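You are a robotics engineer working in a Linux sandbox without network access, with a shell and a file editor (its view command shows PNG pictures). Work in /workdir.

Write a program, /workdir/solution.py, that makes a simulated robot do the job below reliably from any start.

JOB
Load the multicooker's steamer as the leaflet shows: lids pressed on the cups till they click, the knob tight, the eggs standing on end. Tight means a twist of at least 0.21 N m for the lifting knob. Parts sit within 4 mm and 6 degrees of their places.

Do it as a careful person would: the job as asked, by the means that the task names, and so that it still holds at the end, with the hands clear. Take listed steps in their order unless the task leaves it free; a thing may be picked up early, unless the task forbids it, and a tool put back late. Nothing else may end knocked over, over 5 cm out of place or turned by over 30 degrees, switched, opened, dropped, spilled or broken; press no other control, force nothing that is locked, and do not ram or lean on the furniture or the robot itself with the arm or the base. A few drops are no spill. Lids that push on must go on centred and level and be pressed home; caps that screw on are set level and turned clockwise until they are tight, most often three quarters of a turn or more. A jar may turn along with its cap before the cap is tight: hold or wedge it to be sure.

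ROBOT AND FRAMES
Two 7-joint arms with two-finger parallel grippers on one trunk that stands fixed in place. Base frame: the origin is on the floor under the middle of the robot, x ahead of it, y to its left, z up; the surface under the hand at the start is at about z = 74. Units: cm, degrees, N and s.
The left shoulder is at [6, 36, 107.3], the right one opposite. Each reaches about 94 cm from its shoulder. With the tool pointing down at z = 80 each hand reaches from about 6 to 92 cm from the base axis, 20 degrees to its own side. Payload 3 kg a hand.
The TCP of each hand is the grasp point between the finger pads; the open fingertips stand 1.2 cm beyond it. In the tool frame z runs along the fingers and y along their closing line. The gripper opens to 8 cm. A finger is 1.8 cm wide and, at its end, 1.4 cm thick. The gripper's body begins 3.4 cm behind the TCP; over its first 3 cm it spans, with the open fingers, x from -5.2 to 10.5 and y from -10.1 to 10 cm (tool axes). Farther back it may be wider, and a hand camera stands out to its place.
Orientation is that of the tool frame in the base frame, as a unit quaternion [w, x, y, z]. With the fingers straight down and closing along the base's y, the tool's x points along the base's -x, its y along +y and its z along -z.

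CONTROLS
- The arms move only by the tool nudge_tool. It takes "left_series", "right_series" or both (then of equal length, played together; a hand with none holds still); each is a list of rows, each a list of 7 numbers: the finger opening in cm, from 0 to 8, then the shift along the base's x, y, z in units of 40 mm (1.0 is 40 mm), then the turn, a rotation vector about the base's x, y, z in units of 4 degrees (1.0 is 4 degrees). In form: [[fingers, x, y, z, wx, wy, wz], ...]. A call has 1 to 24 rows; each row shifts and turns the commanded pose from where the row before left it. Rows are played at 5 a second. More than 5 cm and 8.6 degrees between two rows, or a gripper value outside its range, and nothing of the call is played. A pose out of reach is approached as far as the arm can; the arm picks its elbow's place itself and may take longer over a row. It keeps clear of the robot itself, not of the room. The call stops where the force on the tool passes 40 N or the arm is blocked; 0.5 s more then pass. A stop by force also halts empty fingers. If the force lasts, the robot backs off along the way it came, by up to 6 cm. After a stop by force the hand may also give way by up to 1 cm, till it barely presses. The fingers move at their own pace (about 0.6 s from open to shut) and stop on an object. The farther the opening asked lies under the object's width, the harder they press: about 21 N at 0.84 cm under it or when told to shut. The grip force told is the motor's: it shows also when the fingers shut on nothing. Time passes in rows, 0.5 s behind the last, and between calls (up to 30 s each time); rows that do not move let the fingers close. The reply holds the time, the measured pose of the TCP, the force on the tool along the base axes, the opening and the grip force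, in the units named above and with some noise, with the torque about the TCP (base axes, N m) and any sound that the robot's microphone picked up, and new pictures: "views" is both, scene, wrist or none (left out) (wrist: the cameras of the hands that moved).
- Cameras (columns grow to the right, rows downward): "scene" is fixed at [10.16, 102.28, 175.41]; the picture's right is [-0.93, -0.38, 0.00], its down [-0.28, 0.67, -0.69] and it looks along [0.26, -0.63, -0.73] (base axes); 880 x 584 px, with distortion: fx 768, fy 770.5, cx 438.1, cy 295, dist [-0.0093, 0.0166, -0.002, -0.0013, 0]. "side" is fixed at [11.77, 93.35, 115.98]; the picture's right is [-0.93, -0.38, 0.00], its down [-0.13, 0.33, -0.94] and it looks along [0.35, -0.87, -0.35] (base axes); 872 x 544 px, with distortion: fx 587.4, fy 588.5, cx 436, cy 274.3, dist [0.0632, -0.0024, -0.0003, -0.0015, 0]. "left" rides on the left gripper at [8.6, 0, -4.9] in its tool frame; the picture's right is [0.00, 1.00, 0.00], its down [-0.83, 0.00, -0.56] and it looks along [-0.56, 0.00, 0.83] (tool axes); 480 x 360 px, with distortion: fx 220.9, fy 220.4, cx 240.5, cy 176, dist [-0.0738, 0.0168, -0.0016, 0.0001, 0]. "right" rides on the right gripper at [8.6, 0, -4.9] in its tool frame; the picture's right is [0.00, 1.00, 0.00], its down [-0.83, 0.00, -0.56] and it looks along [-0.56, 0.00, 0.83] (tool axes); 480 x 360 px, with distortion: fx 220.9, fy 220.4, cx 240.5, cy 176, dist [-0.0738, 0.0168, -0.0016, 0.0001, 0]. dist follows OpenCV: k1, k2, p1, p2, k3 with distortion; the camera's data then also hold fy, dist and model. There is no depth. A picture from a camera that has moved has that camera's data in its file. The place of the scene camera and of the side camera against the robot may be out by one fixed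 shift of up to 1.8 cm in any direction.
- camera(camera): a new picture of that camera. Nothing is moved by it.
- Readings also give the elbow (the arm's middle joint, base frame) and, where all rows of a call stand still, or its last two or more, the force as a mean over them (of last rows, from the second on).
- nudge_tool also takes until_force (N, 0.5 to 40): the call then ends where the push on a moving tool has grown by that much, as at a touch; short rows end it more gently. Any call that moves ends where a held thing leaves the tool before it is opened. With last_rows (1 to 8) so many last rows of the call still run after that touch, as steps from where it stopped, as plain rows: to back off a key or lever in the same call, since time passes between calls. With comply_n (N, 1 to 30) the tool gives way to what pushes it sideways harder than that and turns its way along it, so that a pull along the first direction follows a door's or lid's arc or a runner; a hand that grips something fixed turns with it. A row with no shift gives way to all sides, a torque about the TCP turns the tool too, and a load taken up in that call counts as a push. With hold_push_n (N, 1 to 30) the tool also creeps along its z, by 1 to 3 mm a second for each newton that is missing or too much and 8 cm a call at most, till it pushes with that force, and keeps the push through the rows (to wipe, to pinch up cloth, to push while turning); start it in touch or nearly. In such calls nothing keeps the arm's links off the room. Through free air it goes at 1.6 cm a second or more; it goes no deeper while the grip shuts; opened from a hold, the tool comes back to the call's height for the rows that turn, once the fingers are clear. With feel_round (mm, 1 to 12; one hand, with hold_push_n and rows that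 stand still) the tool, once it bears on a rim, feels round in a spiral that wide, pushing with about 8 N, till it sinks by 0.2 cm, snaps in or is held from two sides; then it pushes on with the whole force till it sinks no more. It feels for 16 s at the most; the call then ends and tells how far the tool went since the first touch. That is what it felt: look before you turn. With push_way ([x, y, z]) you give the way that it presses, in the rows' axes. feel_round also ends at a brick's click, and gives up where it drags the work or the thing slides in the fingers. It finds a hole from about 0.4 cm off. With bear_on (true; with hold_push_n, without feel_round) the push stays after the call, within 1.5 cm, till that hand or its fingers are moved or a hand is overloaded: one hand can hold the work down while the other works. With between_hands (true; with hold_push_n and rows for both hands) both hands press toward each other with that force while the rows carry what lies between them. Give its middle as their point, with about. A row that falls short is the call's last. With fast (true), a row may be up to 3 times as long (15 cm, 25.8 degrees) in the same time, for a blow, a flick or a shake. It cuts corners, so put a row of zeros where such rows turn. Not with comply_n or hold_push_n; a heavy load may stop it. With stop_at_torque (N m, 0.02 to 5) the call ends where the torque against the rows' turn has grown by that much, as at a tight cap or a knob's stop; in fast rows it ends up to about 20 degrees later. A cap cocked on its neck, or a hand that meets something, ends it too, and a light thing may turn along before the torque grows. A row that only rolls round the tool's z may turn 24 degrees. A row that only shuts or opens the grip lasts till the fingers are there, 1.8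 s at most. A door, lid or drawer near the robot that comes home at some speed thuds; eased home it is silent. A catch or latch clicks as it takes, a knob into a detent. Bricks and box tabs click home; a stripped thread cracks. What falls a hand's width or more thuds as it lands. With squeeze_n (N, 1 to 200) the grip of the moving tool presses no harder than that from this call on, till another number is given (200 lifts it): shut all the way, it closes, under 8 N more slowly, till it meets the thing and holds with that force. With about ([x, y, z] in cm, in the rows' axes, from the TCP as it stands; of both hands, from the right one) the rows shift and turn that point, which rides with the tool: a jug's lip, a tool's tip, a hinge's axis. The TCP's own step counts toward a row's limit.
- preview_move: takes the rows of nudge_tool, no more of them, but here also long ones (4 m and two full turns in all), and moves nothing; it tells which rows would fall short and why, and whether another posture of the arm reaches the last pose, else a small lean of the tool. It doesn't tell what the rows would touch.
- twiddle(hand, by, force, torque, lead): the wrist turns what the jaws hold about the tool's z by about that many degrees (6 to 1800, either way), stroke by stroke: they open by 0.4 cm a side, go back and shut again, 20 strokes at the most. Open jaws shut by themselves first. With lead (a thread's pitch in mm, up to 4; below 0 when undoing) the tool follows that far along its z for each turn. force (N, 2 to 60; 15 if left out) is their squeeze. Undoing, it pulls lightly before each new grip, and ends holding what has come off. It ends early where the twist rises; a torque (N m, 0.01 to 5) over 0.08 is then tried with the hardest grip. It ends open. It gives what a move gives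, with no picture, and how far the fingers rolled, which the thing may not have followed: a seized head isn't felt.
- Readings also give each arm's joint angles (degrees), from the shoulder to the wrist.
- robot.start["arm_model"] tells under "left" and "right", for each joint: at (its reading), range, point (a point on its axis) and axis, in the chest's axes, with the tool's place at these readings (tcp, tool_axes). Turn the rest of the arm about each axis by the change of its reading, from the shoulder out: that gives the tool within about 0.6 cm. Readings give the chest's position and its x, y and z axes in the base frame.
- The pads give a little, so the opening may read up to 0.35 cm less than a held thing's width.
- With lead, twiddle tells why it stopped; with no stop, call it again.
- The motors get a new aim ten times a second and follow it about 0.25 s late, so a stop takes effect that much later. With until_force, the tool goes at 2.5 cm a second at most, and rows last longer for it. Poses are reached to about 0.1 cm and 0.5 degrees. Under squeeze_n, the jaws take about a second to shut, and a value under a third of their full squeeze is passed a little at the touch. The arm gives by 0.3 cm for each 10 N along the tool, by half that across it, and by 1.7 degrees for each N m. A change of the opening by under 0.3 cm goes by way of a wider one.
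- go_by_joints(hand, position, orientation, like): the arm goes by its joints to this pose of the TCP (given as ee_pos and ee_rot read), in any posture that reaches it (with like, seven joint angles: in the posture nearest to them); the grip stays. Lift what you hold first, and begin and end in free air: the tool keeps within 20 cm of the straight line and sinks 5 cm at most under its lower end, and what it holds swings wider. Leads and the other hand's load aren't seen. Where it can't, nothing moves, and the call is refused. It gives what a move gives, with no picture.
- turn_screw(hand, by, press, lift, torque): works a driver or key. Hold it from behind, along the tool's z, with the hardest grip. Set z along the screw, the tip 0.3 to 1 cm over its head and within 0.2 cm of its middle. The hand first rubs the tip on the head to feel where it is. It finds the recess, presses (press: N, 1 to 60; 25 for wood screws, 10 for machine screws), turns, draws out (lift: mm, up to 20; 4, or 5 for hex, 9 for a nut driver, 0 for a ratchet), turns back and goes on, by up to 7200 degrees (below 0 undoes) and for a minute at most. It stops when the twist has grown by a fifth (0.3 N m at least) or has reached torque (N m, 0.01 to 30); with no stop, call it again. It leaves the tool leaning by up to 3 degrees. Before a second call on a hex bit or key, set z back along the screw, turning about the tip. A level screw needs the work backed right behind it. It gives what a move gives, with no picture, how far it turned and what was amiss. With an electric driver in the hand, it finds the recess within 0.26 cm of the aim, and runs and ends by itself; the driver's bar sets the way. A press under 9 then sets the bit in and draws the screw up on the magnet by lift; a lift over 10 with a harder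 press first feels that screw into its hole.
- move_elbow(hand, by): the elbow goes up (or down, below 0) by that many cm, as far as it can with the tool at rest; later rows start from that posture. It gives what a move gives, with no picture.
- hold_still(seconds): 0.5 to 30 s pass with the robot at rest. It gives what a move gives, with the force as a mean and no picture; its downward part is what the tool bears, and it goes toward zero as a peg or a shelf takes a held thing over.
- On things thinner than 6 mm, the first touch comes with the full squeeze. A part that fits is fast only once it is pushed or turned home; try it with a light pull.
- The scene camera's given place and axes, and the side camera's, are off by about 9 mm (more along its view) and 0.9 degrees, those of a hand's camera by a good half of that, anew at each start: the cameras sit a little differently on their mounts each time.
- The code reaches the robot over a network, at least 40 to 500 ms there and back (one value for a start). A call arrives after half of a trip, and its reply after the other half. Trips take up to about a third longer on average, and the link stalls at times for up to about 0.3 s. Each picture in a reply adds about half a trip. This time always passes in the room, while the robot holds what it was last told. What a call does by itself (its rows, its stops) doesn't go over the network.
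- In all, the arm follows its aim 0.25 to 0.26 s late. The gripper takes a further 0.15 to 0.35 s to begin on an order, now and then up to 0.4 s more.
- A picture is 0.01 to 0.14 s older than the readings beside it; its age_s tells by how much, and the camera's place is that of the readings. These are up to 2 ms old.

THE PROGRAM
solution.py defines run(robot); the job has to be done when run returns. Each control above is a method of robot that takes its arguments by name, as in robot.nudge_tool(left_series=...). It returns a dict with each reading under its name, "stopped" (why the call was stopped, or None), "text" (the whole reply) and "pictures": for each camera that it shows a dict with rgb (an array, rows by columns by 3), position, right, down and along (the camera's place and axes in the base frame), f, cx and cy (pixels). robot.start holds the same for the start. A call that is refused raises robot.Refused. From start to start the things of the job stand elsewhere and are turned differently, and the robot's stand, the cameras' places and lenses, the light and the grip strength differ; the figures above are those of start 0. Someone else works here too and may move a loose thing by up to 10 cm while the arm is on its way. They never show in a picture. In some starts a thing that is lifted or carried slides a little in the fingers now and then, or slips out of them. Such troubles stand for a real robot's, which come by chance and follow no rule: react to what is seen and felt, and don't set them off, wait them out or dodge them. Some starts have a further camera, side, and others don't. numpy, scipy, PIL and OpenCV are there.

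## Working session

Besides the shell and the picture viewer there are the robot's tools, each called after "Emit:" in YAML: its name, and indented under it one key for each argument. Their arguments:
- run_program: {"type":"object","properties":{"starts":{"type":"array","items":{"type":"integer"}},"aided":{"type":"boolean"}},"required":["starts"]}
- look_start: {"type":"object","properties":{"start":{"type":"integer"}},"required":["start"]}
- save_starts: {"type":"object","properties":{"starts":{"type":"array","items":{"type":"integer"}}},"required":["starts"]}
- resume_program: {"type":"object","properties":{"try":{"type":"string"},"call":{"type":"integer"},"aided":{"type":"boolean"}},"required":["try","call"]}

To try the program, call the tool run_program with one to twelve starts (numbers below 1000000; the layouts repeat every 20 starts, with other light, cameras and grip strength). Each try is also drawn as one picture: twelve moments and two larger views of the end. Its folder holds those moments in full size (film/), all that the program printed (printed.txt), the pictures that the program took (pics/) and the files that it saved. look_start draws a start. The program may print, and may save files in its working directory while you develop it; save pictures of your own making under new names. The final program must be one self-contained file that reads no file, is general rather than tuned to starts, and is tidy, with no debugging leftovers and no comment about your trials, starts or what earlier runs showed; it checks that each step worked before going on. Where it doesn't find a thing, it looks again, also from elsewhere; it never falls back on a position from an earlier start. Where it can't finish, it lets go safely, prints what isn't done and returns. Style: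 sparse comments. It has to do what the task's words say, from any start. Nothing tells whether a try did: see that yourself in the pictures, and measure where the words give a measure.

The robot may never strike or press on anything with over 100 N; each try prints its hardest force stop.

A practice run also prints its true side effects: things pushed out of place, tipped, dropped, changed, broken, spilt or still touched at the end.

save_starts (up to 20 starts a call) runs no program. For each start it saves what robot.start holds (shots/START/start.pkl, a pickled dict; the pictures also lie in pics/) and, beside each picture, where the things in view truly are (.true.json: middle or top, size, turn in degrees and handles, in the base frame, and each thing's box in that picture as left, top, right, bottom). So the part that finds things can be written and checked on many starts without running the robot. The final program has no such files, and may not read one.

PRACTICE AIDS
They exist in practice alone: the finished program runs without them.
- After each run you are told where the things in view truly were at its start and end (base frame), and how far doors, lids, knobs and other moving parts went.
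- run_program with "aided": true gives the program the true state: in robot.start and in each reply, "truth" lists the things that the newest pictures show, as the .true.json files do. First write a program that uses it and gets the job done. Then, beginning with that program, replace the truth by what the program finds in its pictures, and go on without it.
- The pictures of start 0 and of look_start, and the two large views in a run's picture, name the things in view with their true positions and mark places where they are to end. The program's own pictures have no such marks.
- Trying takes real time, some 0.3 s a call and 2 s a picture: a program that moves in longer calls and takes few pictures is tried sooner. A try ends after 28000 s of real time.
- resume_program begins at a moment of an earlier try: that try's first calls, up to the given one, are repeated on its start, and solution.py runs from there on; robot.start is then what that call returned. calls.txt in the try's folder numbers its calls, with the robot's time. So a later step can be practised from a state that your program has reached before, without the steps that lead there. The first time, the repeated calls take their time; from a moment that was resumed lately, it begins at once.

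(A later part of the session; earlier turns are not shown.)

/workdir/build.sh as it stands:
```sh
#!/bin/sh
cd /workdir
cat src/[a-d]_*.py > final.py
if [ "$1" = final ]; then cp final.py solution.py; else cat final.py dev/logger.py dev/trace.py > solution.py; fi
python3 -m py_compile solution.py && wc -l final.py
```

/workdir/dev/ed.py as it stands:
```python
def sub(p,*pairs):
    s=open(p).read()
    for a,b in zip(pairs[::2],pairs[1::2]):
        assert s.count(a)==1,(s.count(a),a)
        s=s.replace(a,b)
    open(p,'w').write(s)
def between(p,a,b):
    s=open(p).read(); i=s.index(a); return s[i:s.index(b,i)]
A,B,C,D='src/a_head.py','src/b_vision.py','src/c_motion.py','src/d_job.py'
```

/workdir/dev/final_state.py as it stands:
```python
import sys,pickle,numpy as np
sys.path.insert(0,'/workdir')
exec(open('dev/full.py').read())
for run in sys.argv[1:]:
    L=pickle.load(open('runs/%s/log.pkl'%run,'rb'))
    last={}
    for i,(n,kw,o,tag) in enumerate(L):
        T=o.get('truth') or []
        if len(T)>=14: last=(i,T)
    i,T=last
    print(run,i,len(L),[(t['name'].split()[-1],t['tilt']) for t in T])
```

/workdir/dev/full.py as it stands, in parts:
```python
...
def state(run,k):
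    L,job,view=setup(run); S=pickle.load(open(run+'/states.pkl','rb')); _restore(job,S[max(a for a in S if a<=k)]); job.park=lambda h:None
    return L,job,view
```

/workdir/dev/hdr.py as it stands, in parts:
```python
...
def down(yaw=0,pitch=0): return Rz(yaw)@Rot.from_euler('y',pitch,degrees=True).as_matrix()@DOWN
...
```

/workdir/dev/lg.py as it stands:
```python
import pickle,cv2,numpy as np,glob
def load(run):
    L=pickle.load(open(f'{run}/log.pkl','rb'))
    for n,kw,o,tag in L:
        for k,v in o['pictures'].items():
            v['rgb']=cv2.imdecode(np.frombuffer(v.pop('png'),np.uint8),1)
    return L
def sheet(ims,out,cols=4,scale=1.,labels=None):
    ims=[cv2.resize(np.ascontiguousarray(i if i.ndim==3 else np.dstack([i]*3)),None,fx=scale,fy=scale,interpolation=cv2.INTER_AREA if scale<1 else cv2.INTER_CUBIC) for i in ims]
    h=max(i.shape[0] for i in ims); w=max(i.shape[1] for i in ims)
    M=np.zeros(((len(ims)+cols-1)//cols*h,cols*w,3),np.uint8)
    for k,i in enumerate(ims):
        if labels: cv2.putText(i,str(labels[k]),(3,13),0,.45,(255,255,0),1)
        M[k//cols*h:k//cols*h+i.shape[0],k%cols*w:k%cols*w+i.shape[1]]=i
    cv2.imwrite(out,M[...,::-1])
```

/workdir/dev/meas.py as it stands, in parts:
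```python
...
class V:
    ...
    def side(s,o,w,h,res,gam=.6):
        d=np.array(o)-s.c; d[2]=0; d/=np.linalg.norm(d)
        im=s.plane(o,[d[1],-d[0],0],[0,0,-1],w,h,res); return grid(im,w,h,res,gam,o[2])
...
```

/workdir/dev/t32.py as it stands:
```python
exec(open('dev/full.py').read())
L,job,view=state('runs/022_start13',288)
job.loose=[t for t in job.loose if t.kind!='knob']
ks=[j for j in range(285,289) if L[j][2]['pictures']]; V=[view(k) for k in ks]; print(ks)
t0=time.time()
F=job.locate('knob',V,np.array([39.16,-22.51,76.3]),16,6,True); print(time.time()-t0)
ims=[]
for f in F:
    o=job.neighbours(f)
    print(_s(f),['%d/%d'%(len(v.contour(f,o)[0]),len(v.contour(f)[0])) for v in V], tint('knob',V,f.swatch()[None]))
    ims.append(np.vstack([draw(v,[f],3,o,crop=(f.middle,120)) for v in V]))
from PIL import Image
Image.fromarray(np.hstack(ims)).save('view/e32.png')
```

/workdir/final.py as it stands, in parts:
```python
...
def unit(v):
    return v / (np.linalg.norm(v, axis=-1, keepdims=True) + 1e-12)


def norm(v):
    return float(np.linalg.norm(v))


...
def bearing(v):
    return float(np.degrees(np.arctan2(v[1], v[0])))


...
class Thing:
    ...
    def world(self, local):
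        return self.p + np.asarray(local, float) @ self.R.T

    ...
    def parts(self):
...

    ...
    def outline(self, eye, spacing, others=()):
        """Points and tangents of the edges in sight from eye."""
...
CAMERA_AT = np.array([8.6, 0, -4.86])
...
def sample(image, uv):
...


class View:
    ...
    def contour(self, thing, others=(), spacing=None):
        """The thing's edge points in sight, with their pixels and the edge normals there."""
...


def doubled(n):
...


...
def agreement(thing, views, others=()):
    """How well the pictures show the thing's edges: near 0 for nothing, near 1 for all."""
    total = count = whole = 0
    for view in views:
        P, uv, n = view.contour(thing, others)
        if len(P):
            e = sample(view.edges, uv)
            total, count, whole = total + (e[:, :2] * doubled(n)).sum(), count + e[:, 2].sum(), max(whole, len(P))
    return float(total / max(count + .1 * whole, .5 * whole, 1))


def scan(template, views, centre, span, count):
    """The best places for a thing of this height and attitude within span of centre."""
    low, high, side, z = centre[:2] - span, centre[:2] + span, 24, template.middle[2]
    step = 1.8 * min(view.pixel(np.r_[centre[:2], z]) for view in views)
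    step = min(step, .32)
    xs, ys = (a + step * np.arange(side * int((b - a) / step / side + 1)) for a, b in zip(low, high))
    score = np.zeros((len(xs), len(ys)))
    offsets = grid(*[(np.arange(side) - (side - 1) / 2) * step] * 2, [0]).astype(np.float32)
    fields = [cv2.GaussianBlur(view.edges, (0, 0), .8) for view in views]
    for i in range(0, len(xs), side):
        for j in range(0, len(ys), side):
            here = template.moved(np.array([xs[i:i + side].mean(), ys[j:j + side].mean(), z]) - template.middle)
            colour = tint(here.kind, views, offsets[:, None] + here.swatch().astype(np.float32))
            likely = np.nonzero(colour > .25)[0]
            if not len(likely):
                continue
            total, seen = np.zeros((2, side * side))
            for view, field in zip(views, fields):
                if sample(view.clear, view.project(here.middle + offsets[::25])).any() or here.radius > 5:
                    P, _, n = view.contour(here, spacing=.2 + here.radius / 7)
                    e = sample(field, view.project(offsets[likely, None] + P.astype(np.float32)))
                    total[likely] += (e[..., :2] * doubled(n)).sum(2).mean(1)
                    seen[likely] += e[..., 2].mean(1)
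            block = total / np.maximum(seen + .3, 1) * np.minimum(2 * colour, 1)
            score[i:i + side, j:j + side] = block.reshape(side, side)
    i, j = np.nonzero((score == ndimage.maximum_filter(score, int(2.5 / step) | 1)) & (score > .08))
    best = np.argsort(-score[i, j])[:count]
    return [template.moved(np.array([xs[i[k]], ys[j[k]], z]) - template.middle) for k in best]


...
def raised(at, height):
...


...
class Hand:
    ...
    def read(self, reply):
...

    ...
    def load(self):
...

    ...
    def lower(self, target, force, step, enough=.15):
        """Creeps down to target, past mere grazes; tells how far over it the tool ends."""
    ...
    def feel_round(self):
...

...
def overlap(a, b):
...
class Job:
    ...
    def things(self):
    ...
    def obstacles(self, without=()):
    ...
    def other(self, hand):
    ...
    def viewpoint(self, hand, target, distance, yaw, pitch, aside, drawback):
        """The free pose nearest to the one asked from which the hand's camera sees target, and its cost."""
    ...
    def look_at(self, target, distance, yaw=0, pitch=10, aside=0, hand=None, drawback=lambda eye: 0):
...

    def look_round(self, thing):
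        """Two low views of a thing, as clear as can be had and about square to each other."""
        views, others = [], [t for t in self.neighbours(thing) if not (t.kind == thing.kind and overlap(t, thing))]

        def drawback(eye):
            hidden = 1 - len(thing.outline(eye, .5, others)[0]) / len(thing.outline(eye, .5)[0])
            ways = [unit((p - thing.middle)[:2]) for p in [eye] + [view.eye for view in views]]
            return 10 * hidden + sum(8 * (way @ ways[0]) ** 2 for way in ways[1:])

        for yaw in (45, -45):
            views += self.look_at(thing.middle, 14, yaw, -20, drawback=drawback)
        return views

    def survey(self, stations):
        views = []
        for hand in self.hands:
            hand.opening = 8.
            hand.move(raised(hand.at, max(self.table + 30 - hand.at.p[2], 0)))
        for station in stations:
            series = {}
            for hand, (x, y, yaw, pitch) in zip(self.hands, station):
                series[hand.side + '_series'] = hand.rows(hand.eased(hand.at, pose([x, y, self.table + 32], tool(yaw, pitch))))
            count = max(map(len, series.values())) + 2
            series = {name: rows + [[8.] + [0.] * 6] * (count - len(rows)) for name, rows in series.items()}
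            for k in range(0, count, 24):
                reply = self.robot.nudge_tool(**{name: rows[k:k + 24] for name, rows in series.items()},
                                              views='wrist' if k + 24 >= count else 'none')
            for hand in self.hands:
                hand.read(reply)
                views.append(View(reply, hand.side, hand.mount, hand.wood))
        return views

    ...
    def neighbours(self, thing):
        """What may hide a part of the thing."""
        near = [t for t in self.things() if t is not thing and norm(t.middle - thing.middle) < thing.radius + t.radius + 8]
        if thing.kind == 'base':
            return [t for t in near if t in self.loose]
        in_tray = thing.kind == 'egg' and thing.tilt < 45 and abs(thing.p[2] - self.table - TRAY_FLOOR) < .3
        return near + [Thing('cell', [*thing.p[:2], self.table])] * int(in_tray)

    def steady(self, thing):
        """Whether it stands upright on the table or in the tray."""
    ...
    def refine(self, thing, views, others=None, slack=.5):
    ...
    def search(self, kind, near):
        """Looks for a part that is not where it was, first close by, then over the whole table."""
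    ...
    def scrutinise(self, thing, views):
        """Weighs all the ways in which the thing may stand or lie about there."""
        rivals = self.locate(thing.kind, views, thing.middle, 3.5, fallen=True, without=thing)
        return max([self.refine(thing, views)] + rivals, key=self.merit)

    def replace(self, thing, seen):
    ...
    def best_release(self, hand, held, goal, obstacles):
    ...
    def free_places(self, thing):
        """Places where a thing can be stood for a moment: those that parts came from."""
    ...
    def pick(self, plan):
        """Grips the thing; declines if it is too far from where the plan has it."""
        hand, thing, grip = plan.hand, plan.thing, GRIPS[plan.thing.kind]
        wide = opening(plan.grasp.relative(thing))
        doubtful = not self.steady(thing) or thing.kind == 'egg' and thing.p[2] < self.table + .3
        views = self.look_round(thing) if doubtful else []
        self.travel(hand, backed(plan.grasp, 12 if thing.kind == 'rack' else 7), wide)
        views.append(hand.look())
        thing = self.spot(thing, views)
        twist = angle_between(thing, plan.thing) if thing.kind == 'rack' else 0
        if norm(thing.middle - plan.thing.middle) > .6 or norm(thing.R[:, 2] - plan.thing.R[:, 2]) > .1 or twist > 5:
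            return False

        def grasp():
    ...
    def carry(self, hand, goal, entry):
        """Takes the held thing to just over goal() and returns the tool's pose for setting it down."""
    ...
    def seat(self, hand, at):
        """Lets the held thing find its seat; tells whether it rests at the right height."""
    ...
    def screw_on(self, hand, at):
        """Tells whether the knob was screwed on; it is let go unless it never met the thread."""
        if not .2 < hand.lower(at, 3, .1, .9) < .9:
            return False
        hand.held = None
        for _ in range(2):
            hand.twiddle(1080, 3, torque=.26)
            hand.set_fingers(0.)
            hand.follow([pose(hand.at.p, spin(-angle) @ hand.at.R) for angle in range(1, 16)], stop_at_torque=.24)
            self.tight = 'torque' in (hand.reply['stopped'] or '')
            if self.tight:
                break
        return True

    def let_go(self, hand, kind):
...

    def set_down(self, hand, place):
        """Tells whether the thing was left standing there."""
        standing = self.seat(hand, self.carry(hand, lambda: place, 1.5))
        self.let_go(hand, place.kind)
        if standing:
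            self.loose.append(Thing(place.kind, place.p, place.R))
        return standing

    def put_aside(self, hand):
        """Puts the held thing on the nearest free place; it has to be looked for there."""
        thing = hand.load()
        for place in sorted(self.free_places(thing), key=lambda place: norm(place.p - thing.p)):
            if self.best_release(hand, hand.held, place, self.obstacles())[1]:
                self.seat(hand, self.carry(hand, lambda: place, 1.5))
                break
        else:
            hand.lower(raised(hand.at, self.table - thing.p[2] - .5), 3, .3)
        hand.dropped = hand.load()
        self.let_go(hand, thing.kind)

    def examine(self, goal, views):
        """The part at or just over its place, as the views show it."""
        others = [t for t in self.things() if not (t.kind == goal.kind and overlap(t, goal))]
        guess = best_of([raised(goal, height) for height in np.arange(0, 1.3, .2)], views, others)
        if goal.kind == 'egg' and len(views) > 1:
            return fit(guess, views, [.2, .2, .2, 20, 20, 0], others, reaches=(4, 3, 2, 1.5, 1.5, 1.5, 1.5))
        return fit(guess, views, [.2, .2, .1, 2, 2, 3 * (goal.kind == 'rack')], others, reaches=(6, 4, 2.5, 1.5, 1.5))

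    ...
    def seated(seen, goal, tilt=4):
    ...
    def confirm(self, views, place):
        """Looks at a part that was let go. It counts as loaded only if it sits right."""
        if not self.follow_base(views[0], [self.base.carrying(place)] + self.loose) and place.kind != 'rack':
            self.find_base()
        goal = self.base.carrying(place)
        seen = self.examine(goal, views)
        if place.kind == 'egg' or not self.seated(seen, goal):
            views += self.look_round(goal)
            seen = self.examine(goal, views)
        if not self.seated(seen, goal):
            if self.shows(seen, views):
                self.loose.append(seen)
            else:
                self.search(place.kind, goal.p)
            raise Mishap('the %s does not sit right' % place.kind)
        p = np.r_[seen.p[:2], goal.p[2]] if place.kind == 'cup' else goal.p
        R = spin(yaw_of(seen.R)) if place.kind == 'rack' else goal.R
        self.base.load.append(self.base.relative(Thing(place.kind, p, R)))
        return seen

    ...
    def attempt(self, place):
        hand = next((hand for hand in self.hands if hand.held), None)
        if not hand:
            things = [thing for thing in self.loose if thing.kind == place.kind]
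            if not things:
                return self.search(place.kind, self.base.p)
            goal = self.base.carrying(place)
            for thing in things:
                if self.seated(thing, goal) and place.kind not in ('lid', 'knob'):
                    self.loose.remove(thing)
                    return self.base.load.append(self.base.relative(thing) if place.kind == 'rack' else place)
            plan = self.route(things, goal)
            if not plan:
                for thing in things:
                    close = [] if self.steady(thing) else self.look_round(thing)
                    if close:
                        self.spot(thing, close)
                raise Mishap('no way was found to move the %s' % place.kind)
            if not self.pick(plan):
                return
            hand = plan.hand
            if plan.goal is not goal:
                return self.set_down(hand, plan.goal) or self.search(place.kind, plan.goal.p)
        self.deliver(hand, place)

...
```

View /workdir/view/e32.png

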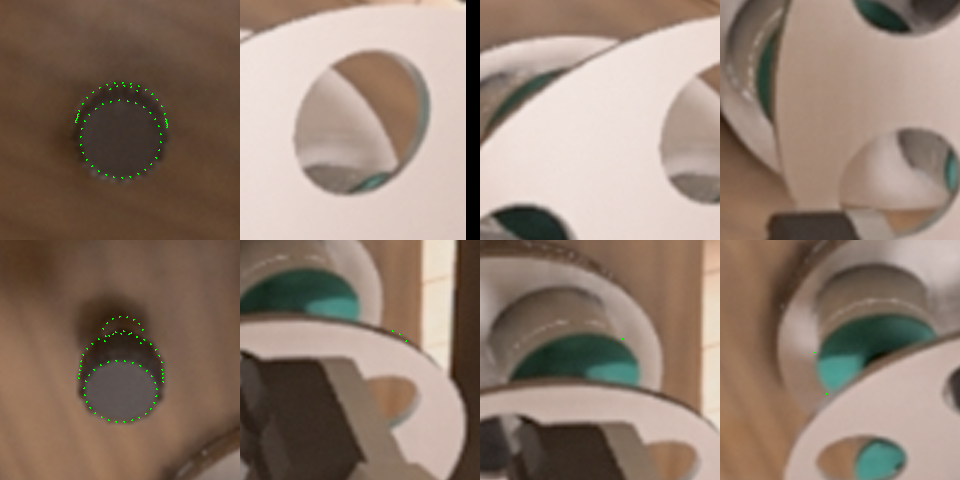

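```bash
cd /workdir && cp -r src src_022 && cat > /tmp/e.py <<'E'
exec(open('dev/ed.py').read())
sub(B, between(B,'    total = count = whole = 0\n','\n\ndef scan'), '''    total, count, whole = 0, 0, max(len(view.contour(thing)[0]) for view in views)
    for view in views:
        P, uv, n = view.contour(thing, others)
        if len(P):
            e = sample(view.edges, uv)
            total, count = total + (e[:, :2] * doubled(n)).sum(), count + e[:, 2].sum()
    return float(total / max(count + .1 * whole, .5 * whole, 1))
''')
sub(D, between(D,'    def look_round(self, thing):','    def survey('), '''    def look_round(self, thing, yaws=(45, -45)):
        """Two low views of a thing, as clear as can be had and about square to each other."""
        views, others = [], [t for t in self.neighbours(thing) if not (t.kind == thing.kind and overlap(t, thing))]

        def drawback(eye):
            hidden = 1 - len(thing.outline(eye, .5, others)[0]) / len(thing.outline(eye, .5)[0])
            steep = unit(eye - thing.middle)[2] - .6
            ways = [unit((p - thing.middle)[:2]) for p in [eye] + [view.eye for view in views]]
            return 16 * max(hidden - .25, 0) + 14 * max(steep, 0) + sum(8 * (way @ ways[0]) ** 2 for way in ways[1:])

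        for yaw in yaws:
            views += self.look_at(thing.middle, 14, yaw, -20, drawback=drawback)
        return views

''',
'''        return max([self.refine(thing, views)] + rivals, key=self.merit)
''','''        best = max([self.refine(thing, views)] + rivals, key=self.merit)
        if best.kind == 'egg' and self.steady(best):
            leaning = self.refine(raised(best, .02), views)
            return leaning if leaning.tilt > 3 else best
        return best
''',
'''        doubtful = not self.steady(thing) or thing.kind == 'egg' and thing.p[2] < self.table + .3
''','''        doubtful = not self.steady(thing) or thing.kind == 'egg' and (thing.p[2] < self.table + .3 or not thing.score)
''',
'''        if not .2 < hand.lower(at, 3, .1, .9) < .9:
            return False
''','''        if .85 < hand.lower(at, 3, .1, .85) < 1.3:
            hand.feel_round()
        if not .2 < hand.at.p[2] - at.p[2] < .85:
            return False
''',
between(D,'    def set_down(self','    def examine('),'''    def set_down(self, hand, place):
        standing = self.seat(hand, self.carry(hand, lambda: place, 1.5))
        self.let_go(hand, place.kind)
        if standing:
            self.loose.append(Thing(place.kind, place.p, place.R))
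        else:
            self.search(place.kind, place.p)

    def put_aside(self, hand):
        """Puts the held thing on the nearest free place, or else straight down."""
        thing = hand.load()
        for place in sorted(self.free_places(thing), key=lambda place: norm(place.p - thing.p)):
            if self.best_release(hand, hand.held, place, self.obstacles())[1]:
                return self.set_down(hand, place)
        hand.lower(raised(hand.at, self.table - thing.p[2] - .5), 3, .3)
        hand.dropped = hand.load()
        self.let_go(hand, thing.kind)

''',
'''                return self.set_down(hand, plan.goal) or self.search(place.kind, plan.goal.p)
''','''                return self.set_down(hand, plan.goal)
''',
'''        if place.kind == 'egg' or not self.seated(seen, goal):
            views += self.look_round(goal)
            seen = self.examine(goal, views)
''','''        for yaws in (45, -45), (90, 0):
            if place.kind == 'egg' and len(views) == 1 or not self.seated(seen, goal, 3):
                views += self.look_round(goal, yaws)
                seen = self.examine(goal, views)
''',
)
E
python3 /tmp/e.py && ./build.sh && sed -i 's/16,6,True/16,4,True/' dev/t32.py && python3 dev/t32.py
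```

```text
1535 final.py
[286, 288]
75.62822365760803
knob[39.17 -22.38 74.00] s0.66 ['60/60', '66/66'] [0.94]
```

```bash
cd /workdir && cat > /tmp/e.py <<'E'
exec(open('dev/ed.py').read())
sub(D, '''        views, others = [], [t for t in self.neighbours(thing) if not (t.kind == thing.kind and overlap(t, thing))]
''','''        views, others = [], self.neighbours(thing)
''',
'''        near = [t for t in self.things() if t is not thing and norm(t.middle - thing.middle) < thing.radius + t.radius + 8]
''','''        near = [t for t in self.things() if norm(t.middle - thing.middle) < thing.radius + t.radius + 8
                and not (t.kind == thing.kind and overlap(t, thing))]
''',
'''        others = [t for t in self.things() if not (t.kind == goal.kind and overlap(t, goal))]
''','''        others = self.neighbours(goal)
''')
E
python3 /tmp/e.py && ./build.sh
cat > dev/t33.py <<'E'
exec(open('dev/full.py').read())
# look_round viewpoints for eggs in the rack
for run in ('runs/022_start15','runs/022_start13','runs/022_start10'):
    L,job,view=state(run,9999)
    for e in [t for t in job.base.parts() if t.kind=='egg'][:5:2]:
        out=[]
        def look_at(target,distance,yaw=0,pitch=10,aside=0,hand=None,drawback=None):
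            c,at,h=min([(*job.viewpoint(h,target,distance,yaw,pitch,aside,drawback),h) for h in job.hands],key=lambda o:o[0])
            eye=at.world(CAMERA_AT); d=eye-target
            out.append('%s %.0f/%.0f/%.0f c%.1f'%(h.side[0],norm(d),np.degrees(np.arccos(unit(d)[2])),bearing(d),c))
            class V: pass
            v=V(); v.eye=eye; return [v]
        job.look_at=look_at
        job.look_round(e); job.look_round(e,(90,0)); print(run[-7:],out)
E
python3 dev/t33.py
```

```text
1536 final.py
start15 ['r 17/54/-98 c2.4', 'r 17/54/172 c3.2', 'l 14/44/-106 c2.9', 'l 17/54/164 c2.1']
start15 ['l 14/54/145 c1.8', 'l 14/54/55 c3.1', 'l 17/54/-110 c2.9', 'l 17/54/140 c2.5']
start15 ['r 14/54/-103 c0.4', 'r 17/54/167 c1.8', 'l 14/54/-114 c0.9', 'l 17/54/156 c1.0']
start13 ['l 17/54/174 c1.8', 'l 14/54/84 c0.4', 'r 14/54/-26 c1.4', 'l 14/54/69 c2.0']
start13 ['r 14/54/-77 c1.0', 'l 14/54/20 c2.6', 'r 14/54/-52 c0.7', 'r 17/44/-142 c3.0']
start13 ['l 17/54/164 c1.4', 'l 17/54/54 c3.3', 'r 14/54/-51 c0.7', 'l 14/54/59 c3.0']
start10 ['l 14/54/168 c1.3', 'l 14/54/78 c1.6', 'l 17/54/-107 c2.7', 'l 17/54/163 c1.6']
start10 ['r 14/54/-98 c0.5', 'r 17/54/172 c2.5', 'r 14/54/-73 c1.1', 'r 17/54/-163 c2.8']
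start10 ['r 14/54/-96 c0.4', 'r 17/54/174 c1.9', 'r 14/54/-51 c0.8', 'r 14/54/-141 c0.4']
```

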